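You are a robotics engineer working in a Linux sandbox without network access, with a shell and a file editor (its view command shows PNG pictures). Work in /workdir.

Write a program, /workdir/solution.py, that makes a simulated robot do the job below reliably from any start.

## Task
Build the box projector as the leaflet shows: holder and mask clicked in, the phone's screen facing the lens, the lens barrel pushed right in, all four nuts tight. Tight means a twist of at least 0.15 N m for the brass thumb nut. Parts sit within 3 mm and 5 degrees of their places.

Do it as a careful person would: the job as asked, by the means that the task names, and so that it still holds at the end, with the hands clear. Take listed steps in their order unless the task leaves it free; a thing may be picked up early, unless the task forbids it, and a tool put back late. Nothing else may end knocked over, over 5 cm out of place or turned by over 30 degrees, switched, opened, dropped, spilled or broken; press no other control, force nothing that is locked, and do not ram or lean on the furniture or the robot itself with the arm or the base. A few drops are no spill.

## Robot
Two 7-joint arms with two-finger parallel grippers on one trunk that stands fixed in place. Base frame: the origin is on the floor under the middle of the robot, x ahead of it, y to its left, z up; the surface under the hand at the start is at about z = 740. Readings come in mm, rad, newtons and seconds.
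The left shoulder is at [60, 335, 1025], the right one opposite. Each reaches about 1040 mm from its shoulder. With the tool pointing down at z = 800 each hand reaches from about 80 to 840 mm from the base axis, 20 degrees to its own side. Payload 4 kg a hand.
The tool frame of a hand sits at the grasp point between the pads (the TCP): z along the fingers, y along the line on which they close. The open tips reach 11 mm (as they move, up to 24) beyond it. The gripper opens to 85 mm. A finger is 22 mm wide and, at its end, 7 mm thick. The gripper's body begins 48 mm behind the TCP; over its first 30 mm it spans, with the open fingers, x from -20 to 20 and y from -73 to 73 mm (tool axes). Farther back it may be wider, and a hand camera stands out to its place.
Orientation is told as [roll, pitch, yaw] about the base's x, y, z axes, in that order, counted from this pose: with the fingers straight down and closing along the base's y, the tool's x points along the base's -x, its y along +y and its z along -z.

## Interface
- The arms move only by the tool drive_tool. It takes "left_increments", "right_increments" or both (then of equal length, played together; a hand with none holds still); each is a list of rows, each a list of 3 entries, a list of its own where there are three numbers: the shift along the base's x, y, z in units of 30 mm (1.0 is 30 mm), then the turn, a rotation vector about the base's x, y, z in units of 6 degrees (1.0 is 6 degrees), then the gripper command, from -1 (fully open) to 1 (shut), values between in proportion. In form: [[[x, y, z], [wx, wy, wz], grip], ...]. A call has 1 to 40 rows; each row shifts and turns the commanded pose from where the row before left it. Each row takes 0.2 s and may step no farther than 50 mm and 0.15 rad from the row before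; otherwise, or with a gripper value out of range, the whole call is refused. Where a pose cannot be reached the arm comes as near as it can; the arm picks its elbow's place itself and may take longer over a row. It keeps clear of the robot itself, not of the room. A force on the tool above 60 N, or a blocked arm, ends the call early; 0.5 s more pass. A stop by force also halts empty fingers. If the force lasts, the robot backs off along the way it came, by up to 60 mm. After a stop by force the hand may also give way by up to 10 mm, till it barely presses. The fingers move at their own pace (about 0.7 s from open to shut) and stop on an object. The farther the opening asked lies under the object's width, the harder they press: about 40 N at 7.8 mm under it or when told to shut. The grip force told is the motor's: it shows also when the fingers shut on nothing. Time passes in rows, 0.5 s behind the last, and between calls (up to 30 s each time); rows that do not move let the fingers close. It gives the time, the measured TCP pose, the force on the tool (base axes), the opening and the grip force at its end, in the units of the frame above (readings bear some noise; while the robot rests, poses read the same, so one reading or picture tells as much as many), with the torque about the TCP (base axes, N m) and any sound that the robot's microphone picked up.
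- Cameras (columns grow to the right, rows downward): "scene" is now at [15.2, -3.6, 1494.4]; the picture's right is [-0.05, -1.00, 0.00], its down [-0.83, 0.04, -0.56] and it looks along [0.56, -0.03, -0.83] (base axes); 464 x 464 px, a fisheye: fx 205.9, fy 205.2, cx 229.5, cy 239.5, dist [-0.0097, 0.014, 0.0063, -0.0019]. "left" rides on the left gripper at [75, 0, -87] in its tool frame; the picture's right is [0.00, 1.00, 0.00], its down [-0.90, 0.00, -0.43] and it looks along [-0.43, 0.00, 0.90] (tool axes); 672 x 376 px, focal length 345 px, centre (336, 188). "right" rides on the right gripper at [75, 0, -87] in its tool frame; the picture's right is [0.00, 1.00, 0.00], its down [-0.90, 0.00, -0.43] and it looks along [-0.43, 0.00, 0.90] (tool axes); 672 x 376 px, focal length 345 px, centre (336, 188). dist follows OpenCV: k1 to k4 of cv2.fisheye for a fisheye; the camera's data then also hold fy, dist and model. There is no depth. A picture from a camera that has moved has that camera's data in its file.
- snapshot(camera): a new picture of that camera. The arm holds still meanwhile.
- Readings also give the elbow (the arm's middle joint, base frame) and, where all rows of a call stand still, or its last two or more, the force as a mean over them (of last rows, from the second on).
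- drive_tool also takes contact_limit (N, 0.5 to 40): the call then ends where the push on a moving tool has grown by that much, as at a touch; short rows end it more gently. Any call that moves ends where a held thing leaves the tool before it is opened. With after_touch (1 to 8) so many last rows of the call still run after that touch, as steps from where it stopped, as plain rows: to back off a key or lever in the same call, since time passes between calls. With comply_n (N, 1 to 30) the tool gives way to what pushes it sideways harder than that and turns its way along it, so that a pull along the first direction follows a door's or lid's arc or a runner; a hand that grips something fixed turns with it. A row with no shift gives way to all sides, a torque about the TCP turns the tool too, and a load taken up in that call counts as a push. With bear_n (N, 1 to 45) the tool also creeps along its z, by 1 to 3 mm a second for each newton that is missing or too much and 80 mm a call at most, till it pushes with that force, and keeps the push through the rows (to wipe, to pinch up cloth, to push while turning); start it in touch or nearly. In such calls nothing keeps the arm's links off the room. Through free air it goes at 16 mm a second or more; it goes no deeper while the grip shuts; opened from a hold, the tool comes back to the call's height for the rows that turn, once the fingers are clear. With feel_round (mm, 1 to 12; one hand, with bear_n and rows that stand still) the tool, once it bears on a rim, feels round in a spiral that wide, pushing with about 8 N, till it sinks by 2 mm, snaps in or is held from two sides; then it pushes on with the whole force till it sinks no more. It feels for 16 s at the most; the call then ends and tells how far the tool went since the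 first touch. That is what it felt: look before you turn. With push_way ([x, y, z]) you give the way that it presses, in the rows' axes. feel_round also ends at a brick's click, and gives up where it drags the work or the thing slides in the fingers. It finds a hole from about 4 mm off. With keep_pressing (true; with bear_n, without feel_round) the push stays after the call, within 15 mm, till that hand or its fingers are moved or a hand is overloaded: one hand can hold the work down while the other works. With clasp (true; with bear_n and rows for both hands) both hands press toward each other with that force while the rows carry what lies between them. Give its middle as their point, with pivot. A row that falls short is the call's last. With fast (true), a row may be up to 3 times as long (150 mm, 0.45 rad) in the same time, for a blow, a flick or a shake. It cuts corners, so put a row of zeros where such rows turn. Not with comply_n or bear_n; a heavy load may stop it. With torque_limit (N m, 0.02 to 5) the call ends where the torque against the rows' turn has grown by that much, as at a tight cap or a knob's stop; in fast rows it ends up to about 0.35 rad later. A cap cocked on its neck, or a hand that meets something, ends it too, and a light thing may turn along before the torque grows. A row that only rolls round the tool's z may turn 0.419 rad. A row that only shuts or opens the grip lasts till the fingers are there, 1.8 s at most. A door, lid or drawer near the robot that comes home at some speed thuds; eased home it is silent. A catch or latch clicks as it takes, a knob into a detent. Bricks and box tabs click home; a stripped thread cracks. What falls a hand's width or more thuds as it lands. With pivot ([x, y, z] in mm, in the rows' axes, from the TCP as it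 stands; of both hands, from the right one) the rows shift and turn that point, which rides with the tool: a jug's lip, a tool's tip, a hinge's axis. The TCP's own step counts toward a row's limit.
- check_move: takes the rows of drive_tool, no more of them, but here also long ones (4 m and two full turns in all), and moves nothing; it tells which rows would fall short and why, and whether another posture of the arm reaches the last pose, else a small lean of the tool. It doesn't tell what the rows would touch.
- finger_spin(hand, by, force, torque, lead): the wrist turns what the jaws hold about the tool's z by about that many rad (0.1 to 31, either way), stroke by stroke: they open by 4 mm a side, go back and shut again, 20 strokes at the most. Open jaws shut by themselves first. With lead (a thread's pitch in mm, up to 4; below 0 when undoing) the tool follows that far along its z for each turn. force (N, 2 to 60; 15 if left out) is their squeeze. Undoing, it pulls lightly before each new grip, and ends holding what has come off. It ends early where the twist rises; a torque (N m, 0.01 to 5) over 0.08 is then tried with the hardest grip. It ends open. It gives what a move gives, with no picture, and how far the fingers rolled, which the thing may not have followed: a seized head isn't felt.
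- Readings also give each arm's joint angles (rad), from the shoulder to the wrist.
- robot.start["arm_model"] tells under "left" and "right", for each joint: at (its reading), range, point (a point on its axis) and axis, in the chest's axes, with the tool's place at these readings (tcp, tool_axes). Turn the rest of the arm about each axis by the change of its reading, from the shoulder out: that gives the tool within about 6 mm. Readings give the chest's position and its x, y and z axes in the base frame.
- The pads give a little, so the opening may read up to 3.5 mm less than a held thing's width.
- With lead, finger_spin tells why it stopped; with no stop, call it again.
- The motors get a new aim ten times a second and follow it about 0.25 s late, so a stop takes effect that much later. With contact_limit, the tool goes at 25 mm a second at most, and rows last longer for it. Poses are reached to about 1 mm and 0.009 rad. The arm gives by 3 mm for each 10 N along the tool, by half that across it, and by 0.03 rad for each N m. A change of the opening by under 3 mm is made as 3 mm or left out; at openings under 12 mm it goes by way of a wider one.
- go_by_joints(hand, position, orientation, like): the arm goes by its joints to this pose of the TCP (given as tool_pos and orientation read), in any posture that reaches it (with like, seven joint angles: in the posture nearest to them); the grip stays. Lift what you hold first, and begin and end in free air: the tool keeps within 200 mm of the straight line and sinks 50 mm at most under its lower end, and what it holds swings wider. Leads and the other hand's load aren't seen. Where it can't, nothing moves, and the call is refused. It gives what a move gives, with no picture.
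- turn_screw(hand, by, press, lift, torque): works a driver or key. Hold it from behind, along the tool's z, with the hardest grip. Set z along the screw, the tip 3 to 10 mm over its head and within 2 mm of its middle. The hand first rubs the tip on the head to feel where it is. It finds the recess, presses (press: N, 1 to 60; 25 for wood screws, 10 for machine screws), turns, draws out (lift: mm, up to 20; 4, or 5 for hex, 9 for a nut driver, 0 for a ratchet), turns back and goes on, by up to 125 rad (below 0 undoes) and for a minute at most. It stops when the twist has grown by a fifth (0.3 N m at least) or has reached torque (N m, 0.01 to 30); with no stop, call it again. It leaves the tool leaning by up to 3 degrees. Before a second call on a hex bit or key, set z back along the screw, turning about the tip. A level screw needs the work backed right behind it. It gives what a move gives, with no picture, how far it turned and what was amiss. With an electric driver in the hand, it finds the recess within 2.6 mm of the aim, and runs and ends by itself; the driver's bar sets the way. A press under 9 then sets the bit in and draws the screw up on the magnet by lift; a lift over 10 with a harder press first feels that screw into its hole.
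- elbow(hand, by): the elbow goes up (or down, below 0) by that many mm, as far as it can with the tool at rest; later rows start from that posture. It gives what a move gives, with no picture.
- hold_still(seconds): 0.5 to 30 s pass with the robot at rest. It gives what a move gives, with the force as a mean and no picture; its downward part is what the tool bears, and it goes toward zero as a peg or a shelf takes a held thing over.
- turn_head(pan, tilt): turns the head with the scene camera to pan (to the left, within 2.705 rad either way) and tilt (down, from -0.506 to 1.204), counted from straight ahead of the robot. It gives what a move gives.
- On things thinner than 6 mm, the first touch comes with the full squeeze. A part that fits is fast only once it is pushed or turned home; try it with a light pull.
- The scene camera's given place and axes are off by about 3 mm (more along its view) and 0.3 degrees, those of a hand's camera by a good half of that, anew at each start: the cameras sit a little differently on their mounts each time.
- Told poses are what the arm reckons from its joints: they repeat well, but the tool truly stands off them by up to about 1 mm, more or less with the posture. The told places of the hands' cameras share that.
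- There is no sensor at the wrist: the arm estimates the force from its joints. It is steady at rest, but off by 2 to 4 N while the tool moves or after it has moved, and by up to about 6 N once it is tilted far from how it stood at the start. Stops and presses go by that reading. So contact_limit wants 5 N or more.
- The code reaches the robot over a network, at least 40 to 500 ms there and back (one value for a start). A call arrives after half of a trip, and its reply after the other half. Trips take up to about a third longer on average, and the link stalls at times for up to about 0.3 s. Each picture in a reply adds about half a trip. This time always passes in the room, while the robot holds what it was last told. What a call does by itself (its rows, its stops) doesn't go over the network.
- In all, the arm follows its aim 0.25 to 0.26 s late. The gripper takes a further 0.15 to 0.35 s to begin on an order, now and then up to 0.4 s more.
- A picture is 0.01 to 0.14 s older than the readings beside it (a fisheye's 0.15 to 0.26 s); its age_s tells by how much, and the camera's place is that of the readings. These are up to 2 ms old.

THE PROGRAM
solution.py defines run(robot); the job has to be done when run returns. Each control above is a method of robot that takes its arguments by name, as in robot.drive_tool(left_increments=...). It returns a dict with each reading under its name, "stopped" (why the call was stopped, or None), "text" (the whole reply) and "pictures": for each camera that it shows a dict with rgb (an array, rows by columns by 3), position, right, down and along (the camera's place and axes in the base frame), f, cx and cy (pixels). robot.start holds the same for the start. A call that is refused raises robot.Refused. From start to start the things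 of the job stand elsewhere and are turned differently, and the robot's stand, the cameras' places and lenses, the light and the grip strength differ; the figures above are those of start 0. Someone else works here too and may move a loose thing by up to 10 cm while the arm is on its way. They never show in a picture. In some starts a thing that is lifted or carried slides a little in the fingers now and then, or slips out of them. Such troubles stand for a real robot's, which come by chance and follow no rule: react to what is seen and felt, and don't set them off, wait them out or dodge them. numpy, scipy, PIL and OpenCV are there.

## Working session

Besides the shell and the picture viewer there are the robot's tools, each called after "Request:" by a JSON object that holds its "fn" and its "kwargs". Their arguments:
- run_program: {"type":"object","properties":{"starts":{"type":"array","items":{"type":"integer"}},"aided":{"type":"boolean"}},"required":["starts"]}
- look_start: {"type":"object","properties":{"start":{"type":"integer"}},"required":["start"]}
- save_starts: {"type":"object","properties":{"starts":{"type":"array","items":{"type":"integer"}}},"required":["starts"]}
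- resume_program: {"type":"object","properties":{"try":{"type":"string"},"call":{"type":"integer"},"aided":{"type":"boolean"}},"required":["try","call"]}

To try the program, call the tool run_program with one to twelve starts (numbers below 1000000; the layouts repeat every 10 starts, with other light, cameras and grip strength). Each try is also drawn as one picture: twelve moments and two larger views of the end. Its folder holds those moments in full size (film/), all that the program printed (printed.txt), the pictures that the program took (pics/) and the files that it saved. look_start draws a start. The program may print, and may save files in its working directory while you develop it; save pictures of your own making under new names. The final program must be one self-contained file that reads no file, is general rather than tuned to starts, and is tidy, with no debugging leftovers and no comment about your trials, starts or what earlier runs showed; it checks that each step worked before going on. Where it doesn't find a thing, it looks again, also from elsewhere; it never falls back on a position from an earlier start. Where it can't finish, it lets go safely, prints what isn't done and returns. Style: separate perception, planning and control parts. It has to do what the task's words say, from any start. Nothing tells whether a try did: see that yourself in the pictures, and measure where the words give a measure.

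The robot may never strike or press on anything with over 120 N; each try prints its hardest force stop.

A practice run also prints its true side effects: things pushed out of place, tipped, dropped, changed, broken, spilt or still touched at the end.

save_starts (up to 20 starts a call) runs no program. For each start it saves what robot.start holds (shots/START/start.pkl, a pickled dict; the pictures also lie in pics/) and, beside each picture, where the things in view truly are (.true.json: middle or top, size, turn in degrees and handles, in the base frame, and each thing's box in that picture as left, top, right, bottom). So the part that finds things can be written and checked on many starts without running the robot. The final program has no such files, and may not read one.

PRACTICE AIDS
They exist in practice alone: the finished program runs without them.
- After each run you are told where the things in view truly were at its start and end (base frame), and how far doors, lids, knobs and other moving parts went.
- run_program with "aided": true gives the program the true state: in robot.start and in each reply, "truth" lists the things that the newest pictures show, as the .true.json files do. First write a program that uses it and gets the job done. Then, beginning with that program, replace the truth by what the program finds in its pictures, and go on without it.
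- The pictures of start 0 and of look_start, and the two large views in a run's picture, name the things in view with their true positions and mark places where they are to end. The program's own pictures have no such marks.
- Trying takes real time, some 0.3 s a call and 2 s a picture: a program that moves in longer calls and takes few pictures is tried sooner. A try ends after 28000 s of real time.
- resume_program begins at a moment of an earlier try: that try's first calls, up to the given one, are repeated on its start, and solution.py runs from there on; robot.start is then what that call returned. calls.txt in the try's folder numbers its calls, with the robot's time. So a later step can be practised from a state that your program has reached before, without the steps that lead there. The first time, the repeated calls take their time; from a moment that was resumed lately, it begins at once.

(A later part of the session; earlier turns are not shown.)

```bash
cd /workdir/dev; cat s3_perception.py s5_control.py
```

```text
# ======================================================================================
# Perception
# ======================================================================================

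class View:
    """A picture of a hand's camera. tool: where the hand was; mount: where the camera sits on it."""

    def __init__(self, picture, tool, mount, opening):
        self.rgb = np.asarray(picture["rgb"], np.uint8)
        self.focal = picture["f"]
        self.centre = np.array([picture["cx"], picture["cy"]]) - 0.5
        self.size = np.array(self.rgb.shape[1::-1])
        self.tool, self.mount, self.opening = tool, mount, opening
        self.smooth = cv2.GaussianBlur(np.sqrt(self.rgb.astype(np.float32) * 255 + 400), (0, 0), 0.7)

    @property
    def camera(self):
        return self.tool @ self.mount

    @property
    def eye(self):
        return self.camera[:3, 3]

    def edge_maps(self):
        """For twelve directions: how clearly an edge runs across that direction, at each pixel."""
        slopes = [cv2.Sobel(self.smooth, cv2.CV_32F, *order, scale=1 / 8) for order in ((1, 0), (0, 1))]
        xx, xy, yy = ((slopes[i] * slopes[j]).sum(2) for i, j in ((0, 0), (0, 1), (1, 1)))
        maps = []
        for angle in np.arange(12) * np.pi / 12:
            cos, sin = math.cos(angle), math.sin(angle)
            across = np.maximum(xx * cos ** 2 + 2 * xy * cos * sin + yy * sin ** 2, 0)
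            clear = np.sqrt(across) - 1.5 * np.sqrt(np.maximum(xx + yy - across, 0))
            maps.append(cv2.dilate(np.clip(28 * clear - 28, 0, 255).astype(np.uint8), np.ones((3, 3), np.uint8)))
        return np.array([cv2.GaussianBlur(m, (0, 0), 0.8) for m in maps])

    def project(self, points, camera=None):
        local = apply(inverse(self.camera if camera is None else camera), points)
        return self.centre + self.focal * local[..., :2] / np.maximum(local[..., 2:], 1.0)

    def rays(self, pixels):
        flat = (np.asarray(pixels, float) - self.centre) / self.focal
        return np.concatenate([flat, np.ones_like(flat[..., :1])], -1) @ self.camera[:3, :3].T

    def on_level(self, pixels, height):
        rays = self.rays(pixels)
        return self.eye + rays * (height - self.eye[2]) / np.minimum(rays[..., 2:], -0.05)

    def inside(self, pixels, border=4):
        return ((pixels > border) & (pixels < self.size - 1 - border)).all(-1)

    def shows(self, points, screens=()):
        seen = self.inside(self.project(points))
        for solid in (Solid(finger_boxes(self.opening), self.tool), *screens):
            if seen.any():
                seen[seen] = ~solid.hides(points[seen], self.eye, -1.0)
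        return seen

    def sample(self, image, pixels):
        pixels = pixels.astype(np.float32)
        return cv2.remap(image, pixels[..., 0], pixels[..., 1], cv2.INTER_CUBIC, borderMode=cv2.BORDER_REPLICATE)


def camera_axes(picture):
    return Rotation.from_matrix(np.column_stack([picture["right"], picture["down"], picture["along"]])).as_matrix()


def visible_edges(shape, pose, view, screens=()):
    """The shape's edge points in the view: in its own frame, in the picture, and their normals there."""
    edges = shape.edges_from(apply(inverse(pose), view.eye))
    points = apply(pose, edges[:, :3])
    seen = view.shows(points, screens)
    seen[seen] = ~Solid(shape.boxes, pose).hides(points[seen], view.eye)
    edges, points = edges[seen], points[seen]
    pixels = view.project(points)
    along = view.project(points + edges[:, 3:6] @ pose[:3, :3].T) - pixels
    return edges, pixels, unit(along)[:, ::-1] * (1, -1)


def find_edges(view, pixels, normals, polarity, span):
    """How far along its normal the best edge lies from each pixel, and how strong it is."""
    steps = np.arange(-span - 1, span + 1.01, 0.5)
    line = pixels[:, None] + steps[:, None] * normals[:, None]
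    beside = normals[:, None, ::-1] * (1, -1)
    profile = sum(view.sample(view.smooth, line + k * beside) for k in (-1, 0, 1)) / 3
    slope = profile[:, 2:] - profile[:, :-2]
    steps = steps[1:-1]
    strength = np.linalg.norm(slope, axis=2)
    peak = (strength[:, 1:-1] >= strength[:, :-2]) & (strength[:, 1:-1] > strength[:, 2:])
    peak &= slope[:, 1:-1].sum(2) * polarity[:, None] >= 0
    merit = peak * np.sqrt(strength[:, 1:-1]) * np.exp(-0.5 * (steps[1:-1] / span) ** 2)
    best = merit.argmax(1) + 1
    rows = np.arange(len(pixels))
    left, top, right = (strength[rows, best + k] for k in (-1, 0, 1))
    fine = np.clip((left - right) / np.minimum(2 * (left - 2 * top + right), -1e-6), -0.5, 0.5)
    return steps[best] + 0.5 * fine, top * (merit.max(1) > 0)


@dataclass
class Match:
    """Edge points of a model and the lines in a picture that they should lie on."""
    view: View
    points: np.ndarray
    targets: np.ndarray
    normals: np.ndarray
    weights: np.ndarray

    def errors(self, pose, camera=None):
        return ((self.view.project(apply(pose, self.points), camera) - self.targets) * self.normals).sum(1)


def match_edges(shape, pose, view, span, screens=()):
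    edges, pixels, normals = visible_edges(shape, pose, view, screens)
    if len(edges) == 0:
        return Match(view, edges[:, :3], pixels, normals, np.zeros(0))
    offset, strength = find_edges(view, pixels, normals, edges[:, 6], span)
    weights = np.clip((strength - 3.0) / 8.0, 0, 1)
    return Match(view, edges[:, :3], pixels + offset[:, None] * normals, normals, weights)


def solve(errors, weights, spread, start, scale, worth_at_most=60):
    """Robust least squares with a zero-mean prior. Returns the values and their covariance."""
    values = start.copy()
    base = errors(values)
    jacobian = np.column_stack([(errors(values + 0.01 * e) - base) / 0.01 for e in np.eye(len(values))])
    prior = np.diag(1 / np.asarray(spread, float) ** 2)
    worth = weights / (0.3 ** 2 * max(1.0, weights.sum() / worth_at_most))
    for _ in range(5):
        now = base + jacobian @ (values - start)
        weighted = jacobian.T * (worth / (1 + (now / scale) ** 2) ** 2)
        normal = weighted @ jacobian + prior
        values = values - np.linalg.solve(normal, weighted @ now + prior @ values)
    return values, np.linalg.inv(normal)


@dataclass
class Fit:
    pose: np.ndarray
    quality: float
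    count: int
    doubt: np.ndarray


def refine(shape, pose, views, spread, screens=(), axes=np.eye(3), spans=(5, 4, 3, 2, 2), start=None):
    """Fits the shape's edges to the pictures. spread: how far it may shift and turn along the axes."""
    change = np.zeros(6)
    if start is not None:
        change = (difference(start, pose).reshape(2, 3) @ axes).ravel()
    for span in spans:
        matches = [match_edges(shape, nudged(pose, change, axes), view, span, screens) for view in views]
        weights = np.concatenate([m.weights for m in matches])
        if weights.sum() < 6:
            return Fit(pose, 0.0, len(weights), np.asarray(spread, float))

        def errors(values):
            moved = nudged(pose, values, axes)
            return np.concatenate([m.errors(moved) for m in matches])

        change, covariance = solve(errors, weights, spread, change, 0.5 * span)
    quality = float(np.mean(weights * (np.abs(errors(change)) < 0.9)))
    return Fit(nudged(pose, change, axes), quality, len(weights), np.sqrt(np.diag(covariance)))


def calibrate(views):
    """From views of the base plate: the camera's true mount, and the plate's pose in the views' frame."""
    fits = [refine(BASE, np.eye(4), [view], (6, 6, 6, 0.3, 0.3, 1), spans=(9, 6, 4, 3, 2, 2)) for view in views]
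    matches = [match_edges(BASE, fit.pose, view, 2) for fit, view in zip(fits, views) if fit.quality > 0.5]
    if len(matches) < 3:
        raise Trouble("the base plate is not seen well enough")
    mount = views[0].mount

    def errors(values):
        camera, plate = mount @ nudged(np.eye(4), values[:6]), nudged(np.eye(4), values[6:12])
        return np.concatenate([m.errors(shifted(plate, shift), m.view.tool @ camera)
                               for m, shift in zip(matches, values[12:].reshape(-1, 3))])

    spread = np.r_[1.5, 1.5, 2, 0.2, 0.2, 0.2, 9, 9, 9, 0.03, 0.03, 2, np.full(3 * len(matches), 0.35)]
    weights = np.concatenate([m.weights for m in matches])
    values = np.zeros(len(spread))
    for scale in (20, 3, 1):
        values, _ = solve(errors, weights, spread, values, scale, 400)
    return mount @ nudged(np.eye(4), values[:6]), nudged(np.eye(4), values[6:12])


def search(shape, poses, views, ways, reach, screens=(), step=1.0, count=3):
    """Slides each pose along two ways, and returns those that fit the edges best, the best first."""
    steps = [np.arange(-(r // step), r // step + 1) * step for r in np.broadcast_to(reach, 2)]
    scores = np.zeros((len(poses), *map(len, steps)), np.float32)
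    for score, pose in zip(scores, poses):
        total = 10
        for view in views:
            edges, pixels, normals = visible_edges(shape, pose, view, screens)
            thin = slice(None, None, 1 + len(edges) // 250)
            points, pixels, normals = apply(pose, edges[thin, :3]), pixels[thin], normals[thin]
            moves = [((view.project(points + way) - pixels)[:, None] * s[:, None]).astype(np.float32) for way, s in zip(ways, steps)]
            places = (pixels.astype(np.float32) + 0.5)[:, None, None] + moves[0][:, :, None] + moves[1][:, None]
            places = np.clip(places.astype(int), 0, view.size - 1)
            bins = np.round(np.arctan2(normals[:, 1], normals[:, 0]) * 12 / np.pi).astype(int) % 12
            score += view.edge_maps[bins[:, None, None], places[..., 1], places[..., 0]].sum(0)
            total += len(points)
        score /= 255 * total
    peaks = np.argwhere(scores == ndimage.maximum_filter(scores, (3, 5, 5)))
    peaks = peaks[np.argsort(-scores[tuple(peaks.T)])[:count]]
    return [shifted(poses[k], steps[0][i] * ways[0] + steps[1][j] * ways[1]) for k, i, j in peaks]


def locate(shape, pose, views, spread, screens=(), axes=np.eye(3), reach=12.0, swing=(0,)):
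    """Finds a shape near its pose: first shifted along the first two axes and swung about the third, then finely."""
    poses = [turned(pose, turn(axes[:, 2], angle)) for angle in swing]
    starts = [pose, *search(shape, poses, views, axes.T[:2], reach, screens)]
    fits = [refine(shape, start, views, spread, screens, axes, (3, 3, 2, 2)) for start in starts]
    return max(fits, key=lambda fit: fit.quality - 0.002 * sum(apart(fit.pose, pose)))


# ======================================================================================
# Control
# ======================================================================================

class Link:
    """The robot's calls and its latest readings."""

    def __init__(self, robot):
        self.robot = robot
        self.readings = robot.start

    def call(self, name, **arguments):
        try:
            reply = getattr(self.robot, name)(**arguments)
        except self.robot.Refused as refusal:
            raise Trouble(f"{name} was refused: {refusal}") from None
        if "left_tool_pos" in reply:
            self.readings = reply
        log_call(name, arguments, reply)  #DEV
        return reply


class Arm:
    """One arm, moved in the frame of the base plate."""

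    def __init__(self, link, side):
        self.link, self.side = link, side
        start = link.readings
        chest = pose_of(start["chest position"], np.transpose(start["chest axes"]))
        self.joints = Kinematics(start["arm_model"][side], chest, self.told)
        self.joints.side = side  #DEV
        self.mount = pose_of(CAMERA_AT, self.told[:3, :3].T @ camera_axes(start["pictures"][side]))
        self.told_mount = self.mount  #DEV
        self.at_rest = True
        self.aim = self.told
        self.grip = 1.0 if self.read("grasp_force") > 5 else 1 - 2 * min(self.opening / FULL_OPENING, 1)

    def read(self, name):
        return self.link.readings[f"{self.side}_{name}"]

    @property
    def told(self):
        return pose_of(self.read("tool_pos"), Rotation.from_euler("xyz", self.read("orientation")).as_matrix() @ TOOL_DOWN)

    @property
    def tool(self):
        return inverse(self.joints.frame) @ self.told

    @property
    def aimed(self):
        return inverse(self.joints.frame) @ self.aim

    @property
    def opening(self):
        return self.read("opening")

    @property
    def force(self):
        return np.array(self.read("contact_force")) @ self.joints.frame[:3, :3]

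    def look(self):
        if not self.at_rest:
            self.wait()
        picture = self.link.call("snapshot", camera=self.side)["pictures"][self.side]
        view = View(picture, self.tool, self.mount, self.opening)
        log_view(self, view)  #DEV
        return view

    def drive(self, poses, step=25.0, angle=5.0, rest=0, **options):
        """Goes through the poses on straight lines, then rests for some rows. False if it was stopped."""
        aims = list(along([self.aim, *(self.joints.frame @ pose for pose in poses)], step, angle))
        aims += aims[-1:] * rest
        changes = [difference(b, a) for a, b in zip(aims, aims[1:])]
        rows = [[(change[:3] / 30).tolist(), (change[3:] / 6).tolist(), float(self.grip)] for change in changes]
        self.at_rest = False
        for first in range(0, len(rows), 40):
            reply = self.link.call("drive_tool", **{f"{self.side}_increments": rows[first:first + 40]}, **options)
            if reply["stopped"] or "out of reach" in reply["text"]:
                self.aim = self.told
                return False
        self.aim = aims[-1]
        return True

    def move(self, *poses, step=25.0, rest=0):
        if not self.drive(poses, step, rest=rest) and apart(self.tool, poses[-1])[0] > 4:
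            raise Trouble("the arm did not get there")

    def feel(self, pose, limit=8.0, step=5.0):
        """Goes to the pose unless it meets something on the way. True if it got there."""
        return self.drive([pose], step, contact_limit=limit)

    def jaws(self, opening):
        self.grip = 1 - 2 * opening / FULL_OPENING
        self.drive([], rest=1)

    def press(self, way, force, rows=6, **options):
        """Pushes along the way with the force."""
        self.drive([], rest=rows, bear_n=force, push_way=(self.joints.frame[:3, :3] @ way).tolist(), **options)

    def wait(self, seconds=0.9):
        self.link.call("hold_still", seconds=seconds)
        self.at_rest = True

    def go_by_joints(self, angles, pose=None):
        told = self.joints.frame @ (self.joints.forward(angles)[0] if pose is None else pose)
        orientation = Rotation.from_matrix(told[:3, :3] @ TOOL_DOWN).as_euler("xyz")
        self.at_rest = False
        reply = self.link.call("go_by_joints", hand=self.side, position=told[:3, 3].tolist(),
                               orientation=orientation.tolist(), like=angles.tolist())
        self.aim = told
        if reply["stopped"] or apart(self.told, told)[0] > 4:
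            self.aim = self.told
            raise Trouble(f"the arm was stopped on its way: {reply['stopped']}")

    def travel(self, poses, solids, obstacles):
        """Goes through free air to the first of the poses, in a posture that suits them all."""
        strain, angles = self.joints.posture(np.array(poses))
        if strain == np.inf:
            raise Trouble("out of reach")
        *stops, last = joint_route(self.joints, np.array(self.read("joint angles")), angles[0], solids, obstacles)
        for stop in stops:
            self.go_by_joints(stop)
        self.go_by_joints(last, poses[0])
```

```bash
cd /workdir/dev; cat s4_planning.py
```

```text
# ======================================================================================
# Planning (in the frame of the base plate)
# ======================================================================================

SAFE_HEIGHT = 114.0
LEAST_GAP = 1.2


class Kinematics:
    """An arm's joints. frame: the pose of the base plate as this arm reckons it."""

    EASY = np.array([-0.4, 0.55, -1.0, 1.45, 0.45, 1.45, 0.0])
    ELBOWS = (-1.0, -0.6, -1.4, -0.2, 0.3)
    WRIST = 309.6
    LONGEST = 733.0

    def __init__(self, model, chest, tool):
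        self.frame = np.eye(4)
        self.zero, self.limits, self.tool = np.array(model["at"]), np.array(model["range"]), tool
        self.points = apply(chest, model["point"])
        self.axes = unit(np.array(model["axis"]) @ chest[:3, :3].T)
        self.twists = np.zeros((7, 4, 4))
        self.twists[:, :3, :3] = np.cross(np.eye(3), self.axes[:, None])
        self.twists[:, :3, 3] = np.cross(self.points, self.axes)

    @property
    def shoulder(self):
        return apply(inverse(self.frame), self.points[1])

    def links(self, angles):
        change = (angles - self.zero)[..., None, None]
        turns = np.eye(4) + np.sin(change) * self.twists + (1 - np.cos(change)) * (self.twists @ self.twists)
        return np.stack(list(itertools.accumulate(turns.swapaxes(0, 1), np.matmul, initial=np.tile(inverse(self.frame), (len(angles), 1, 1)))), 1)

    def forward(self, angles):
        return self.links(np.atleast_2d(angles))[:, -1] @ self.tool

    def solve(self, poses, seeds):
        """Joint angles for the poses, with the third joint as in the seeds; NaN where there are none."""
        angles = seeds.copy()
        marks = np.array([[0, 0, 0, 1], [0, 0, -self.WRIST, 1]]).T
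        wanted, free = (poses @ marks)[:, :3].swapaxes(1, 2), [0, 1, 3, 4, 5]
        for _ in range(30):
            links = self.links(angles)
            now = (links[:, -1] @ self.tool @ marks)[:, :3].swapaxes(1, 2)
            error = (wanted - now).reshape(-1, 6, 1)
            if np.abs(error).max() < 0.05:
                break
            axes = (links[:, :7, :3, :3] @ self.axes[..., None])[:, free][..., 0]
            points = ((links[:, :7, :3, :3] @ self.points[..., None])[..., 0] + links[:, :7, :3, 3])[:, free]
            slopes = np.cross(axes[:, :, None], now[:, None] - points[:, :, None]).reshape(-1, 5, 6)
            step = np.linalg.solve(slopes @ slopes.swapaxes(1, 2) + 60 * np.eye(5), slopes @ error)[..., 0]
            angles[:, free] += step / np.maximum(np.abs(step).max(1, keepdims=True) / 0.4, 1)
            angles[:, 3] = np.maximum(angles[:, 3], 0.05)
        rest = (self.forward(angles).swapaxes(1, 2) @ poses)[:, :2, 0]
        angles[:, 6] += np.arctan2(rest[:, 1], rest[:, 0]) * np.sign(self.axes[6] @ self.tool[:3, 2])
        angles = (angles + np.pi) % (2 * np.pi) - np.pi
        angles[np.abs(error).max((1, 2)) > 0.5] = np.nan
        return angles

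    def strain(self, angles):
        """How awkward each posture is; infinite at a joint's end."""
        room = np.minimum(angles - self.limits[:, 0], self.limits[:, 1] - angles)
        strain = (np.maximum(0.4 - room, 0) ** 2).sum(-1) / 0.15 ** 2 + 0.15 * ((angles - self.EASY) ** 2).sum(-1)
        return np.where(room.min(-1) > 0.08, strain, np.inf)

    def posture(self, poses):
        """The strain and the joint angles of the easiest way to pass through all the poses without a flip."""
        seeds = np.tile(self.EASY, (len(self.ELBOWS), len(poses), 1))
        seeds[..., 2] = np.array(self.ELBOWS)[:, None]
        angles = self.solve(np.tile(poses, (len(seeds), 1, 1)), seeds.reshape(-1, 7)).reshape(seeds.shape)
        strain = np.where(np.ptp(angles, axis=1).max(1) < 1.6, self.strain(angles).max(1), np.inf)
        return strain.min(), angles[strain.argmin()]

    def span(self, poses):
        """From the shoulder to the wrist."""
        return np.linalg.norm(poses[..., :3, 3] - self.WRIST * poses[..., :3, 2] - self.shoulder, axis=-1)

    def rough_cost(self, poses, tilt_limit):
        """A quick judgement of tool poses: upright, camera on top and well within reach is best."""
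        tilt = np.degrees(np.arccos(np.clip(-poses[..., 2, 2], -1, 1)))
        span = self.span(poses)
        cost = (tilt / 25) ** 2 + 2 * np.maximum(-poses[..., 2, 0], 0) + (np.maximum(span - 660, 0) / 35) ** 2
        return np.where((tilt <= tilt_limit) & (span < self.LONGEST) & (span > 290), cost, np.inf)


@dataclass(eq=False)
class Grasp:
    """hold: the tool's pose in the part's frame."""
    hold: np.ndarray
    width: float
    cost: float


@functools.cache
def grasps_of(kind):
    grasps = []
    for grip in kind.grips:
        closing = np.eye(3)[grip.axis]
        first = -Z if grip.axis != 2 else X
        for sign, angle, bite in itertools.product((1, -1), np.arange(0, 360, 7.5), grip.bites):
            fingers = turn(closing, angle) @ first
            axes = np.column_stack([np.cross(sign * closing, fingers), sign * closing, fingers])
            hold = pose_of(grip.point + fingers * (bite - tip_reach(grip.width)), axes)
            if hand_solid(round(grip.width) + 4).gap(Solid(kind.shape.boxes, np.eye(4)), hold[None]) > 1.5:
                grasps.append(Grasp(hold, grip.width, grip.cost + 0.3 * (max(grip.bites) - bite)))
    return grasps


@functools.cache
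def hand_solid(opening):
    return Solid(hand_boxes(opening), np.eye(4))


def crowding(solids, poses, obstacles, least=LEAST_GAP):
    """The cost of carrying solids through tool poses close to the obstacles; infinite if they would touch."""
    cost = 0.0
    for obstacle in obstacles:
        gap = min(solid.gap(obstacle, poses, 9.0) for solid in solids)
        if gap < least:
            return np.inf
        cost += ((9.0 - gap) / 4) ** 2
    return cost


def way_out(arm, tool, steps, hand, load, obstacles):
    """The cost and poses of a way to free air. It begins with one of the steps, on which the load may rub."""
    inward = unit((arm.shoulder - tool[:3, 3]) * (1, 1, 0))
    for rank, step in enumerate(steps):
        clear = shifted(tool, step)
        cost = rank + crowding([hand], along([tool, clear]), obstacles) if arm.span(clear) < arm.LONGEST else np.inf
        rise = max(SAFE_HEIGHT - min(solid.corners(clear)[:, 2].min() for solid in (hand, *load)), 0)
        for back in (0, 20, 50, 100) if cost < np.inf else ():
            top = shifted(clear, rise * Z + back * inward)
            if arm.span(top) < max(arm.span(clear), arm.LONGEST - 15):
                more = crowding([hand, *load], along([clear, top], 12), obstacles)
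                if more < np.inf:
                    return cost + 0.3 * more + back / 50, [tool, clear, top]
    return np.inf, []


def empty_way(arm, tool, opening, obstacles):
    fingers = tool[:3, 2]
    return way_out(arm, tool, (-70 * fingers, 45 * Z - 25 * fingers, 70 * Z), hand_solid(opening), [], obstacles)


@dataclass
class Station:
    """Where a hand takes or leaves a part, with its ways from there to free air, empty and laden."""
    cost: float
    pose: np.ndarray = None
    opening: float = 0.0
    empty: list = None
    laden: list = None


def station(arm, kind, grasp, pose, step, margins, obstacles):
    tool = pose @ grasp.hold
    shut = hand_solid(round(grasp.width))
    if crowding([shut], tool[None], obstacles) == np.inf:
        return Station(np.inf)
    best = Station(np.inf)
    for margin in margins:
        opening = min(round(grasp.width + margin), FULL_OPENING)
        cost, way = empty_way(arm, tool, opening, [*obstacles, Solid(kind.shape.boxes, pose)])
        if cost < best.cost:
            best = Station(cost, pose, opening, way)
    if best.cost < np.inf:
        cost, best.laden = way_out(arm, tool, [step], shut, [Solid(kind.shape.boxes, inverse(grasp.hold))], obstacles)
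        best.cost += cost
    if best.cost < np.inf:
        best.cost += arm.posture(np.array(best.empty + best.laden[1:]))[0]
    return best


@dataclass
class Carry:
    """One pick and place."""
    cost: float
    arm: Kinematics
    grasp: Grasp
    pick: Station
    place: Station
    seat: Seat


class Stations:
    """The poses in which a part could be taken or left, judged for each grasp only when asked for."""

    def __init__(self, arm, kind, poses, extra, step, tilt, margins, obstacles):
        self.judge = lambda g, k: station(arm, kind, grasps_of(kind)[g], poses[k], step, margins, obstacles)
        holds = np.array([grasp.hold for grasp in grasps_of(kind)])
        self.rough = arm.rough_cost(poses[None] @ holds[:, None], tilt) + extra

    def best(self, g, limit, tries=8):
        best = Station(np.inf)
        for k in np.argsort(self.rough[g])[:tries]:
            if self.rough[g, k] >= min(best.cost, limit):
                break
            found = self.judge(g, k)
            found.cost += self.rough[g, k]
            best = min(best, found, key=lambda s: s.cost)
        return best


def alike(kind, pose):
    return np.array([pose @ pose_of(axes=symmetry) for symmetry in kind.symmetries])


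def pick_stations(arm, kind, pose, obstacles):
    """A part in a rack may be leaned toward the arm by the rack's play, at a cost, to bring it within reach."""
    poses = alike(kind, pose)
    extra = np.zeros(len(poses))
    if any(apart(pose, rack)[0] < 8 for rack in kind.racks):
        foot = Solid(kind.shape.boxes, pose).corners()[:, 2].min()
        toward = pose[:3, 0] * np.sign(pose[:3, 0] @ (arm.shoulder - pose[:3, 3]))
        leaned = turned(pose, turn(unit(np.cross(Z, toward)), 2.0), np.r_[pose[:2, 3], foot])
        poses, extra = np.vstack([poses, alike(kind, leaned)]), np.r_[extra, extra + 3]
    return Stations(arm, kind, poses, extra, 24 * Z, 75, (24, 16, 10), obstacles)


def place_stations(arm, seat, obstacles):
    poses = alike(seat.kind, seat.pose)
    return Stations(arm, seat.kind, poses, 0.0, (seat.depth + 14) * seat.way, seat.tilt, (16, 10), obstacles)


def best_carry(arms, pose, seat, obstacles, limit=60.0, good=1.5):
    """The cheapest way for one of the arms to bring a part from its pose to the seat, or None."""
    kind = seat.kind
    grasps = grasps_of(kind)
    own = np.array([grasp.cost for grasp in grasps])
    options = []
    for arm in arms:
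        picks, places = pick_stations(arm, kind, pose, obstacles), place_stations(arm, seat, obstacles)
        bounds = own + picks.rough.min(1) + places.rough.min(1)
        options += [(bounds[g], g, arm, picks, places) for g in np.nonzero(bounds < limit)[0]]
    best, left = None, 12
    for bound, g, arm, picks, places in sorted(options, key=lambda option: option[0]):
        if bound + good * (best is not None) >= limit or left == 0:
            break
        left -= best is not None
        pick = picks.best(g, limit - own[g] - places.rough[g].min())
        place = places.best(g, limit - own[g] - pick.cost)
        if own[g] + pick.cost + place.cost < limit:
            limit = own[g] + pick.cost + place.cost
            best = Carry(limit, arm, grasps[g], pick, place, seat)
    return best


def resting_seats(kind, rest, obstacles):
    """Free spots on the table in front of the base plate, where both arms reach."""
    lowest = (corners_of(kind.shape.boxes) @ rest.T)[:, 2].min()
    radius = np.linalg.norm(corners_of(kind.shape.boxes) @ rest.T * (1, 1, 0), axis=1).max()
    room = Solid([box(2 * radius + 70, 2 * radius + 70, (TABLE_TOP + 4, 100))], np.eye(4))
    spots = [(x, -145 - radius - back, 0) for back in (0, 60) for x in (0, -90, 90, -180, 180)]
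    spots = [spot for spot in spots if all(room.gap(o, pose_of(spot)[None]) > 0 for o in obstacles)]
    return [Seat(kind, pose_of((*spot[:2], TABLE_TOP - lowest), turn(Z, yaw) @ rest)) for spot in spots[:2] for yaw in (0, 90, 45, 135)]


def plan_carry(arms, pose, seat, obstacles, rests=None):
    """The first of the carries that lead to the seat: straight there, or by way of a new grasp on the table."""
    carry = best_carry(arms, pose, seat, obstacles)
    rests = seat.kind.rests if rests is None else rests
    for rank, rest in enumerate(rests) if carry is None else ():
        for stop in resting_seats(seat.kind, rest, obstacles):
            first = best_carry(arms, pose, stop, obstacles)
            if first is not None and plan_carry(arms, stop.pose, seat, obstacles, rests[:rank]) is not None:
                return first
    return carry


def joint_route(arm, start, end, solids, obstacles):
    """Postures to go through, from start to end, such that the solids on the tool keep clear."""
    def raised(angles, height):
        return arm.solve(shifted(arm.forward(angles)[0], height * Z)[None], angles[None])[0]

    def passable(a, b):
        poses = arm.forward(np.linspace(a, b, 5 + int(np.abs(b - a).max() / 0.05)))
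        places = poses[:, :3, 3]
        bow = np.linalg.norm(places - np.linspace(places[0], places[-1], len(places)), axis=1).max()
        return (bow < 160 and places[:, 2].min() > places[[0, -1], 2].min() - 35
                and crowding(solids, poses, obstacles, 8.9) < np.inf)

    middle = (start + end) / 2
    routes = itertools.chain([[]], ([raised(middle, h)] for h in (0, 50, 100, 160)),
                             ([raised(start + share * (end - start), h) for share in shares]
                              for shares in ((0.25, 0.75), (0, 0.5, 1)) for h in (50, 100, 160)))
    for stops in routes:
        stops = [start, *stops, end]
        if np.isfinite(stops).all() and all(passable(a, b) for a, b in zip(stops, stops[1:])):
            return stops[1:]
    raise Trouble("no free way for the arm")


def viewpoint(target, distance, heading, tilt):
    """The tool pose from which the camera looks at the target; it stands out from the hand toward the heading."""
    axes = tool_axes(heading + 180, tilt)
    return pose_of(target - axes @ (CAMERA_AT + distance * CAMERA_ALONG), axes)


def heading_of(direction):
    return math.degrees(math.atan2(direction[1], direction[0]))
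```

```bash
cd /workdir/dev; cat x_common.py x_state.py x3.py devlog.py common.py v.py build.py mock.py t_plan.py
```

```text
TB = pose_of((560, 55, 761), turn(Z, -90))
class Lab:
    def __init__(s, robot):
        s.link = Link(robot); s.L, s.R = Arm(s.link, "left"), Arm(s.link, "right")
        s.fx = fixtures()
        for a in (s.L, s.R): a.joints.frame = TB.copy()
        iB = inverse(TB)
        s.parts = {"holder": [HOLDER, iB @ pose_of((710, 130, 765))], "phone": [PHONE, PHONE.racks[0]], "mask": [MASK, MASK.racks[0]],
                   "lid": [LID, iB @ pose_of((662, 377, 761), turn(Z, -90))], "b0": [BLUE, BLUE.racks[0]], "b1": [BLUE, BLUE.racks[1]],
                   "red": [RED, RED.racks[0]], "lens": [LENS, LENS.racks[0]], "barrel": [BARREL, BARREL.racks[0]],
                   "p0": [POST, iB @ pose_of((342, 140, 780), turn(Z, 80))], "p1": [POST, iB @ pose_of((539, 504, 789), turn(Z, 108))],
                   "p2": [POST, iB @ pose_of((410, 411, 780), turn(Z, 63))], "p3": [POST, iB @ pose_of((394, 454, 750), turn(Z, -84) @ turn(X, 90))],
                   "n0": [NUT, iB @ pose_of((480, 266, 756))], "n1": [NUT, iB @ pose_of((526, 323, 756))],
                   "n2": [NUT, iB @ pose_of((645, 204, 756))], "n3": [NUT, iB @ pose_of((688, 233, 756))]}
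    def other(s, a): return s.R if a is s.L else s.L
    def obs(s, a, *without):
        o = s.other(a)
        return list(s.fx.values()) + [Solid(k.shape.boxes, p) for n, (k, p) in s.parts.items() if n not in without] + [Solid(hand_boxes(o.opening), o.tool)]
    def go(s, a, pose): a.travel([pose], [hand_solid(round(a.opening))], s.obs(a))
    def park(s, a):
        sg = -1 if a is s.L else 1
        pose = viewpoint(np.array([0, 0, 60.]), 390, heading_of((sg * 330, -110)), -38)
        if apart(a.tool, pose)[0] > 10:
            if a.opening < 80: a.jaws(85)
            s.go(a, pose)
    def calib(s, a):
        s.park(s.other(a)); vs = []
        sg = 1 if a is s.L else -1
        for d, h, t in ((300, 270, 0), (280, 270 + 90 * sg, 25), (290, 90, 45), (260, 90, 15)):
            s.go(a, viewpoint(np.zeros(3), d, h, t)); vs.append(a.look())
        m, plate = calibrate(vs)
        note("calib", a.side, difference(m, a.told_mount), difference(plate, np.eye(4)))
        a.mount = m; a.joints.frame = a.joints.frame @ plate
    def save(s):
        note("STATE", repr({a.side: (a.mount.round(5).tolist(), a.joints.frame.round(5).tolist()) for a in (s.L, s.R)}))
    def screens(s, *without):
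        return [s.fx["racks"]] + [Solid(k.shape.boxes, p) for n, (k, p) in s.parts.items() if n not in without]
    def pick(s, name, seat, arms=None):
        kind, pose = s.parts[name]
        arms = arms or [s.L, s.R]
        c = plan_carry([a.joints for a in arms], pose, seat, s.obs(arms[0], name)[:-1])
        a = s.L if c.arm is s.L.joints else s.R
        s.park(s.other(a))
        a.jaws(c.pick.opening)
        a.travel(c.pick.empty[::-1] + c.pick.laden[1:], [hand_solid(c.pick.opening)], s.obs(a))
        vs = []; p = c.pick.pose
        for back in (70, 25):
            t = p @ c.grasp.hold
            a.move(shifted(t, -back * t[:3, 2])); vs.append(a.look())
            f = refine(kind.shape, c.pick.pose, vs, (.05, 2, .05, .5, .05, 1) if kind in (RED, BLUE) else (3, 3, .7, .5, .5, 4), s.screens(name) + [s.fx["table"]], start=p); p = f.pose
            note("fit", name, difference(p, c.pick.pose), "q %.2f" % f.quality, f.count, f.doubt)
        t = p @ c.grasp.hold
        if not a.feel(t): note("TOUCHED on pick")
        a.jaws(0); note("gripped", a.opening, c.grasp.width)
        s.hold = inverse(p) @ a.tool; s.c = c; s.a = a; s.name = name; s.kind = kind
        d = t @ inverse(c.pick.laden[0])
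        a.move(d @ c.pick.laden[1], step=10); a.move(d @ c.pick.laden[2])
        a.travel(c.place.laden[::-1] + c.place.empty[1:], [hand_solid(round(c.grasp.width)), Solid(kind.shape.boxes, inverse(s.hold))], s.obs(a, name))
        s.goal = c.place.pose
        return a
    def at(s, d, yaw=0): return turned(shifted(s.goal, np.array(d, float)), turn(Z, yaw)) @ s.hold
    def anchor(s, a, v, screens):
        f = refine(BASE, np.eye(4), [v], (1.5, 1.5, .7, .05, .05, .2), screens, spans=(5, 3, 2, 2))
        note("anchor", a.side, difference(f.pose, np.eye(4)), "q %.2f" % f.quality, f.count, f.doubt)
        if f.quality > .4: v.tool = inverse(f.pose) @ v.tool; a.joints.frame = a.joints.frame @ f.pose
    def sight(s, word):
        a, o = s.a, s.other(s.a)
        own, side = a.look(), o.look()
        held = Solid(s.kind.shape.boxes, own.tool @ inverse(s.hold)); hand = Solid(hand_boxes(a.opening), own.tool)
        s.anchor(a, own, s.screens(s.name) + [held]); s.anchor(o, side, s.screens(s.name) + [held, hand])
        ex = own.tool @ inverse(s.hold)
        scr = s.screens(s.name) + [Solid(finger_boxes(a.opening), own.tool), s.fx["base"]]
        for vs in ([own, side],):
            f = locate(s.kind.shape, ex, vs, (3, 3, .6, .3, .3, 3), scr, own.tool[:3, [2, 0, 1]], 8, (-3, 0, 3))
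            note("inhand", len(vs), difference(f.pose, ex), "q %.2f" % f.quality, f.count, f.doubt)
        s.hold = inverse(f.pose) @ own.tool
        note("held at", difference(f.pose, s.goal), f.pose[:3, 3], "truth", truth_of(word, f.pose[:3, 3], TB))
    def where(s, tag=""):
        note(tag, "part", difference(s.a.tool @ inverse(s.hold), s.goal), "F", s.a.force, "aim-tool", difference(s.a.aim, s.a.told)[:3])
    def release(s, word):
        a = s.a
        a.aim = a.aim; a.jaws(s.c.place.opening)
        s.parts[s.name][1] = s.goal
        a.move(s.c.place.empty[1], step=12); a.move(s.c.place.empty[2], rest=2)
        a.look(); note("released truth", truth_of(word, s.goal[:3, 3], TB))
    def load(s, state):
        for a in (s.L, s.R): a.mount, a.joints.frame = (pose_of(np.array(m)[:3, 3], Rotation.from_matrix(np.array(m)[:3, :3]).as_matrix()) for m in state[a.side])
def probe(lab, offsets, top, depth, way=Z):
    a = lab.a
    for d in offsets:
        d = np.r_[d, 0] if way[2] else np.r_[0, d]
        a.move(lab.at(d + way * (top + 3)), step=5); a.wait(.5); p = difference(a.tool @ inverse(lab.hold), lab.goal)
        a.move(lab.at(d + way * (top - depth)), step=1.5); a.wait(.5); lab.where("PROBE %s from %s" % (d, p[:3]))
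        a.move(lab.at(d + way * (top + 3)), step=5)
def push(lab, top, depths, way=Z):
    for d in depths:
        lab.a.move(lab.at(way * (top - d)), step=1.5); lab.a.wait(.5); lab.where("push %.1f" % (top - d))
STATE = {'left': ([[0.0006, -0.90313, -0.42937, 72.48187], [1.0, 0.00162, -0.00201, 0.60996], [0.00251, -0.42937, 0.90313, -85.33248], [0.0, 0.0, 0.0, 1.0]], [[-0.00071, 1.0, -0.00036, 560.58915], [-1.0, -0.00071, 0.00014, 55.30102], [0.00014, 0.00036, 1.0, 761.11167], [0.0, 0.0, 0.0, 1.0]]), 'right': ([[-0.00036, -0.90274, -0.43018, 73.73426], [1.0, 0.00095, -0.00283, 1.76469], [0.00296, -0.43018, 0.90274, -86.02618], [0.0, 0.0, 0.0, 1.0]], [[-0.00246, 0.99999, 0.00308, 560.97158], [-1.0, -0.00245, -0.00107, 54.53818], [-0.00106, -0.00308, 0.99999, 761.19488], [0.0, 0.0, 0.0, 1.0]])}
def resumed(robot, placed):
    robot.start = pickle.load(open("/workdir/shots/0/start.pkl", "rb"))
    lab = Lab(robot); lab.load(STATE); lab.L.wait(.5)
    for a in (lab.L, lab.R): a.aim = a.told; a.grip = 1 - 2 * min(a.opening / 85, 1)
    steps = leaflet_steps()
    for n, k in placed.items(): lab.parts[n][1] = steps[k].pose
    return lab, steps
def run(robot):
    lab, steps = resumed(robot, dict(holder=0, phone=1, mask=2, p0=3, p1=4, p2=5, p3=6, b0=7, b1=8, lens=9))
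    a = lab.pick("red", steps[10], [lab.R])
    a.move(lab.at((0, 0, 83))); lab.sight("plain")
    a.move(lab.at((0, 0, 79)), step=5)
    a.feel(lab.at((0, 0, 8)), 10, 5); lab.where("feel1")
    a.feel(lab.at((0, 0, -6)), 10, 2); lab.where("feel2")
    lab.release("plain")
    a = lab.pick("barrel", steps[11], [lab.R])
    a.move(lab.at((44, 0, 0))); lab.sight("barrel")
    probe(lab, [(2.5, 0), (1.5, 0), (0, 2.5), (0, 1.5), (0, -1.5), (0, 0)], 34, 5, X)
    a.move(lab.at((37, 0, 0)), step=5)
    push(lab, 34, (4, 10, 16, 22, 28, 32, 36, 40, 44, 48), X)
    a.move(shifted(a.tool, 0 * X)); lab.where("back"); lab.sight("barrel")
    lab.release("barrel")
    a = lab.pick("lid", steps[12], [lab.L])
    a.move(lab.at((0, 0, 18))); lab.sight("lid")
    probe(lab, [(2.5, 0), (1.5, 0), (0, 1.5)], 10, 4)
    a.move(lab.at((0, 0, 13)), step=5)
    a.feel(lab.at((0, 0, -5)), 10, 2); lab.where("feel2")
    lab.release("lid"); lab.save()
    for n, k, offs in (("n0", 16, [(2, 0), (1.3, 0), (0, 1.3), (0, 0)]), ("n2", 14, [])):
        a = lab.pick(n, steps[k], [lab.L])
        a.move(lab.at((0, 0, 13))); lab.sight("nut")
        probe(lab, offs, 6, 4)
        a.move(lab.at((0, 0, 9)), step=5)
        a.feel(lab.at((0, 0, -3)), 6, 1); lab.where("feel2")
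        a.look(); note(truth_of("nut", lab.goal[:3, 3], TB))
        for i in range(3):
            r = lab.link.call("finger_spin", hand="left", by=31, force=15, torque=.3, lead=1.0); lab.where("spin")
            a.aim = a.told; a.grip = 1 - 2 * a.opening / 85
            note(r["stopped"], [l for l in r["text"].split("\n") if not l.startswith(("left_", "right_", "chest", "head", "clock", "left j", "right j"))])
            a.look(); note(truth_of("nut", lab.goal[:3, 3], TB))
        a.move(shifted(a.tool, 60 * Z)); lab.parts[n][1] = lab.goal
    note("real", time.time() - DEV["t0"])


import pickle, time
np.set_printoptions(precision=2, suppress=True, linewidth=220)
LOG = open("log.txt", "w")
DEV = {"n": 0, "calls": 0, "truth": None, "t0": time.time(), "clock": 0}
def note(*a):
    print("[%d %.0f]" % (DEV["calls"], DEV["clock"]), *a, file=LOG, flush=True)
def log_call(name, arguments, reply):
    DEV["calls"] += 1
    DEV["clock"] = reply.get("clock", DEV["clock"])
    if reply.get("truth"): DEV["truth"] = reply["truth"]
    extra = [l for l in reply["text"].split("\n") if not l.startswith(("left_", "right_", "chest", "head", "clock", "left joints", "right joints"))]
    side = arguments.get("hand") or arguments.get("camera") or ("left" if "left_increments" in arguments else "right")
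    if name not in ("snapshot", "hold_still"):
        opts = {k: v for k, v in arguments.items() if k not in ("left_increments", "right_increments", "hand", "position", "orientation", "like", "push_way")}
        if name == "go_by_joints": opts = "dq %.2f" % np.abs(np.array(arguments["like"]) - reply[side + "_joint angles"]).max()
        note("  .", name[:5], side[0], opts or "", reply[side + "_tool_pos"], "F", reply[side + "_contact_force"], "T", reply[side + "_ft_torque"], "o", reply[side + "_opening"], "q", np.array(reply[side + "_joint angles"]), [e[:60] if "changed by as much" in e else e[:300] for e in extra] or "")
def log_view(arm, view):
    view.name = "v%03d" % DEV["n"]; DEV["n"] += 1
    pickle.dump(dict(rgb=view.rgb, f=view.focal, cx=view.centre[0] + .5, cy=view.centre[1] + .5, tool=view.tool, mount=view.mount, opening=view.opening,
                     side=arm.side, frame=arm.joints.frame, truth=DEV["truth"]), open(view.name + ".pkl", "wb"))
    note("  . look", arm.side[0], view.name)
def truth_of(word, near=None, frame=None):
    ts = [t for t in DEV["truth"] or [] if word in t["name"]]
    if not ts: return None
    f = (lambda c: np.array(c)) if frame is None else (lambda c: apply(inverse(frame), c))
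    if near is not None: ts.sort(key=lambda t: np.linalg.norm(f(t["centre"]) - near))
    return f(ts[0]["centre"]), ts[0]["yaw"], ts[0]["tilt"]
import pickle,os
for _f in ['s1_geometry.py','s2_kit.py','s3_perception.py','s4_planning.py','s5_control.py','s6_job.py']:
    if os.path.exists('/workdir/dev/'+_f): exec(compile(open('/workdir/dev/'+_f).read(),_f,'exec'))
from v import load,sheet,rect,bgr
np.set_printoptions(precision=2,suppress=True,linewidth=200)
BASES={0:(560,55),1:(610,155),2:(560,-45),3:(610,105),4:(560,55),5:(610,155),6:(610,5),7:(610,55),8:(610,155),9:(560,5)}
def trueB(s): return pose_of((*BASES[s%10],761),turn(Z,-90))
def camera_pose(p): return pose_of(p['position'],camera_axes(p))
def on_tool(s,side):
    d=pickle.load(open(f'/workdir/shots/{s}/start.pkl','rb'))
    tool=pose_of(d[side+'_tool_pos'],Rotation.from_euler('xyz',d[side+'_orientation']).as_matrix()@TOOL_DOWN)
    return inverse(tool)@camera_pose(d['pictures'][side])
ME=pickle.load(open('/workdir/dev/me.pkl','rb'))
def vw(s,n,run='007_start%d',side=None):
    p=load(run%s if '%' in run else run,n); side=side or p.get('side','left')
    ot=on_tool(s,side); v=View(p,inverse(trueB(s))@camera_pose(p)@inverse(ot),ot@ME[s,side[0].upper()],p.get('opening',85)); v.truth=p.get('truth'); return v
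def draw(shape,pose,view,screens=(),s=2,im=None,col=(0,255,0)):
    if im is None: im=cv2.resize(view.rgb[...,::-1],None,fx=s,fy=s,interpolation=cv2.INTER_CUBIC)
    e,px,n=visible_edges(shape,pose,view,screens)
    for u in px: cv2.circle(im,(int(round((u[0]+.5)*s-.5)),int(round((u[1]+.5)*s-.5))),0 if s<2 else 1,col,-1)
    return im
def zoom(shape,pose,view,w=440,h=330,screens=()):
    e,px,n=visible_edges(shape,pose,view,screens)
    lo,hi=px.min(0)-8,px.max(0)+8; s=min(w/(hi-lo)[0],h/(hi-lo)[1],6); c=(lo+hi)/2
    M=np.array([[s,0,w/2-s*c[0]],[0,s,h/2-s*c[1]]]); im=cv2.warpAffine(view.rgb[...,::-1].copy(),M,(w,h),flags=cv2.INTER_CUBIC)
    for u in px@M[:,:2].T+M[:,2]: cv2.circle(im,(int(round(u[0])),int(round(u[1]))),1,(0,255,0),-1)
    return im
def kin(s,side):
    d=pickle.load(open(f'/workdir/shots/{s}/start.pkl','rb'))
    tool=pose_of(d[side+'_tool_pos'],Rotation.from_euler('xyz',d[side+'_orientation']).as_matrix()@TOOL_DOWN)
    k=Kinematics(d['arm_model'][side],pose_of(d['chest position'],np.array(d['chest axes']).T),tool); k.side=side; k.frame=trueB(s); return k
def true_parts(s):
    """approximate poses in B from the saved truth"""
    tr={}
    for n in ['Ls0','Ls1','Ls2','Ls3','Lc0']:
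        for t in load('007_start%d'%s,n)['truth']: tr[(t['name'],tuple(t['centre']))]=t
    out=[]; iB=inverse(trueB(s))
    for (n,c),t in tr.items():
        k=POST if 'post' in n else NUT if 'nut' in n else LID if 'lid' in n else HOLDER if 'holder' in n else None
        if k is None: continue
        R=turn(Z,t['yaw'])
        if k is POST and t['tilt']==90: R=R@turn(X,90)
        if k is HOLDER and t['tilt']==90: R=R@turn(Y,90)
        out.append((k,iB@pose_of(c,R)))
    if s==0: out.append((NUT,iB@pose_of((690,233,756))))
    if s==8: out.append((NUT,iB@pose_of((708,323,756))))
    for k in (PHONE,MASK,BLUE,RED,LENS,BARREL): out+=[(k,r) for r in k.racks]
    return out
def describe(t):
    z=t[:3,2]; return 'tilt %3.0f camup %4.1f camdir %4.0f'%(np.degrees(np.arccos(-z[2].clip(-1,1))),t[2,0],np.degrees(np.arctan2(t[1,0],t[0,0])))
def lv(run,n):
    p=load(run,'v%03d'%n); v=View(p,p['tool'],p['mount'],p['opening']); v.truth=p['truth']; v.frame=p['frame']; v.side=p['side']; return v
import pickle,cv2,numpy as np,glob
def load(run,name): return pickle.load(open(glob.glob(f'/workdir/runs/{run}*/**/{name}.pkl',recursive=True)[0],'rb'))
def bgr(p): return np.ascontiguousarray(p['rgb'][...,::-1])
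def sheet(ims,out,cols=2):
    h=max(i.shape[0] for i in ims); w=max(i.shape[1] for i in ims)
    ims=[cv2.copyMakeBorder(i,0,h-i.shape[0],0,w-i.shape[1],0) for i in ims]
    while len(ims)%cols: ims.append(ims[0]*0)
    cv2.imwrite('/workdir/pics/'+out,np.vstack([np.hstack(ims[i:i+cols]) for i in range(0,len(ims),cols)]))
def proj(p,P):
    d=np.asarray(P,float)-np.array(p['position']); z=d@np.array(p['along'])
    return np.stack([p['cx']+p['f']*(d@np.array(p['right']))/z,p['cy']+p['f']*(d@np.array(p['down']))/z],-1)
def rect(p,o,u,v,w,h,s=5,grid=10):
    """plane view centred on o, u right, v up; w,h mm"""
    a=(np.arange(int(w*s))+.5)/s-w/2; b=h/2-(np.arange(int(h*s))+.5)/s
    P=np.array(o,float)+a[None,:,None]*np.array(u,float)+b[:,None,None]*np.array(v,float)
    uv=proj(p,P).astype(np.float32)-0.5
    im=cv2.remap(bgr(p),uv[...,0],uv[...,1],cv2.INTER_CUBIC)
    if grid:
        for k in range(-int(w/2/grid),int(w/2/grid)+1):
            for l in range(-int(h/2/grid),int(h/2/grid)+1):
                cv2.circle(im,(int((k*grid+w/2)*s),int((h/2-l*grid)*s)),2 if (k==0 and l==0) else 1,(0,255,0) if k*l else (0,0,255),-1)
    return im
import sys,re
final='final' in sys.argv
job=[a for a in sys.argv[1:] if a.endswith('.py')] or ['s6_job.py']
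src=open('/workdir/dev/s1_geometry.py').read()
if not final: src+=open('/workdir/dev/devlog.py').read()
for f in ['s2_kit.py','s3_perception.py','s4_planning.py','s5_control.py']+job: src+=open('/workdir/dev/'+f).read()
if final: src=''.join(l for l in src.splitlines(True) if '#DEV' not in l)
compile(src,'solution.py','exec')
open('/workdir/solution.py','w').write(src)
print(len(src.splitlines()),'lines')
"""kinematic dry run: catches python errors and reach problems"""
import sys,pickle,os,copy,numpy as np
os.makedirs('/tmp/mock',exist_ok=True); os.chdir('/tmp/mock')
G={'__name__':'sol'}; import types; m=types.ModuleType('sol'); sys.modules['sol']=m; G=m.__dict__
exec(compile(open('/workdir/solution.py').read(),'solution.py','exec'),G)
from scipy.spatial.transform import Rotation
class Robot:
    class Refused(Exception): pass
    def __init__(s,n):
        s.start=pickle.load(open(f'/workdir/shots/{n}/start.pkl','rb')); s.r=dict(s.start); s.r['text']=''
        s.T={k:m.pose_of(s.r[k+'_tool_pos'],Rotation.from_euler('xyz',s.r[k+'_orientation']).as_matrix()@m.TOOL_DOWN) for k in ('left','right')}
        s.mt={k:m.inverse(s.T[k])@m.pose_of(s.start['pictures'][k]['position'],m.camera_axes(s.start['pictures'][k])) for k in s.T}
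        s.k={k:m.Kinematics(s.start['arm_model'][k],m.pose_of(s.r['chest position'],np.transpose(s.r['chest axes'])),s.T[k].copy()) for k in s.T}
    def out(s,dt):
        s.r=dict(s.r); s.r['clock']+=dt
        for k,T in s.T.items():
            s.r[k+'_tool_pos']=T[:3,3].round(1).tolist(); s.r[k+'_orientation']=Rotation.from_matrix(T[:3,:3]@m.TOOL_DOWN).as_euler('xyz').tolist()
        return s.r
    def drive_tool(s,**a):
        for k in s.T:
            rows=a.get(k+'_increments') or []
            for d,w,g in rows:
                assert np.linalg.norm(d)*30<=50 and np.linalg.norm(w)*6<=8.6 and -1<=g<=1
                s.T[k]=m.nudged(s.T[k],np.r_[np.array(d)*30,np.array(w)*6]); s.r[k+'_opening']=(1-g)*42.5
            if rows:
                n=len(rows); q=s.k[k].solve(s.T[k][None],np.array([s.r[k+'_joint angles']]))[0]
                if np.isnan(q).any(): print('UNREACHABLE ROW',k,s.T[k][:3,3])
                else: s.r[k+'_joint angles']=q.tolist()
        return s.out(n*.2+.5)
    def go_by_joints(s,hand,position,orientation,like):
        s.T[hand]=m.pose_of(position,Rotation.from_euler('xyz',orientation).as_matrix()@m.TOOL_DOWN); s.r[hand+'_joint angles']=like; return s.out(4)
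    def hold_still(s,seconds): return s.out(seconds)
    def finger_spin(s,**a): return s.out(5)
    def snapshot(s,camera):
        p=dict(s.start['pictures'][camera]); C=s.T[camera]@s.mt[camera]; p.update(position=C[:3,3],right=C[:3,0],down=C[:3,1],along=C[:3,2],rgb=p['rgb']*0)
        return dict(text='',stopped=None,pictures={camera:p})
m.calibrate=lambda vs:(vs[0].mount,np.eye(4))
m.run(Robot(int(sys.argv[1]) if len(sys.argv)>1 else 0)); print('dry run ok',m.DEV['calls'],'calls',round(m.DEV['clock']),'s')
from common import *
import time,sys
for s in map(int,sys.argv[1:]):
    arms=[kin(s,'left'),kin(s,'right')]
    parts=[[k,p,False] for k,p in true_parts(s)]
    fx=list(fixtures().values())
    print('== layout',s)
    for seat in leaflet_steps():
        for it in range(4):
            t0=time.time()
            loose=[p for p in parts if p[0] is seat.kind and not p[2]]
            obs=lambda me: fx+[Solid(p[0].shape.boxes,p[1]) for p in parts if p is not me]
            cs=[(best_carry(arms,p[1],seat,obs(p)),p) for p in loose]; cs=[c for c in cs if c[0]]
            if not cs:
                for p in loose:
                    c=plan_carry(arms,p[1],seat,obs(p))
                    if c: cs=[(c,p)]; break
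            if not cs: print(seat.kind.name,'NO PLAN',time.time()-t0); loose[0][1]=seat.pose; loose[0][2]=True; break
            c,p=min(cs,key=lambda c:c[0].cost)
            print('%-8s %s %4.1f from %s pick %s o%d sp%3.0f| place %s sp%3.0f pt %s %s %.1fs'%(seat.kind.name[:8],c.arm.side[0],c.cost,p[1][:2,3].round(),describe(c.pick.empty[0]),c.pick.opening,c.arm.span(c.pick.empty[0]),describe(c.place.empty[0]),c.arm.span(c.place.empty[0]),apply(c.grasp.hold,[0,0,15]).round(),'' if c.seat is seat else 'VIA %s'%c.seat.pose[:3,3],time.time()-t0))
            p[1]=c.place.pose
            if c.seat is seat: p[2]=True; break
```

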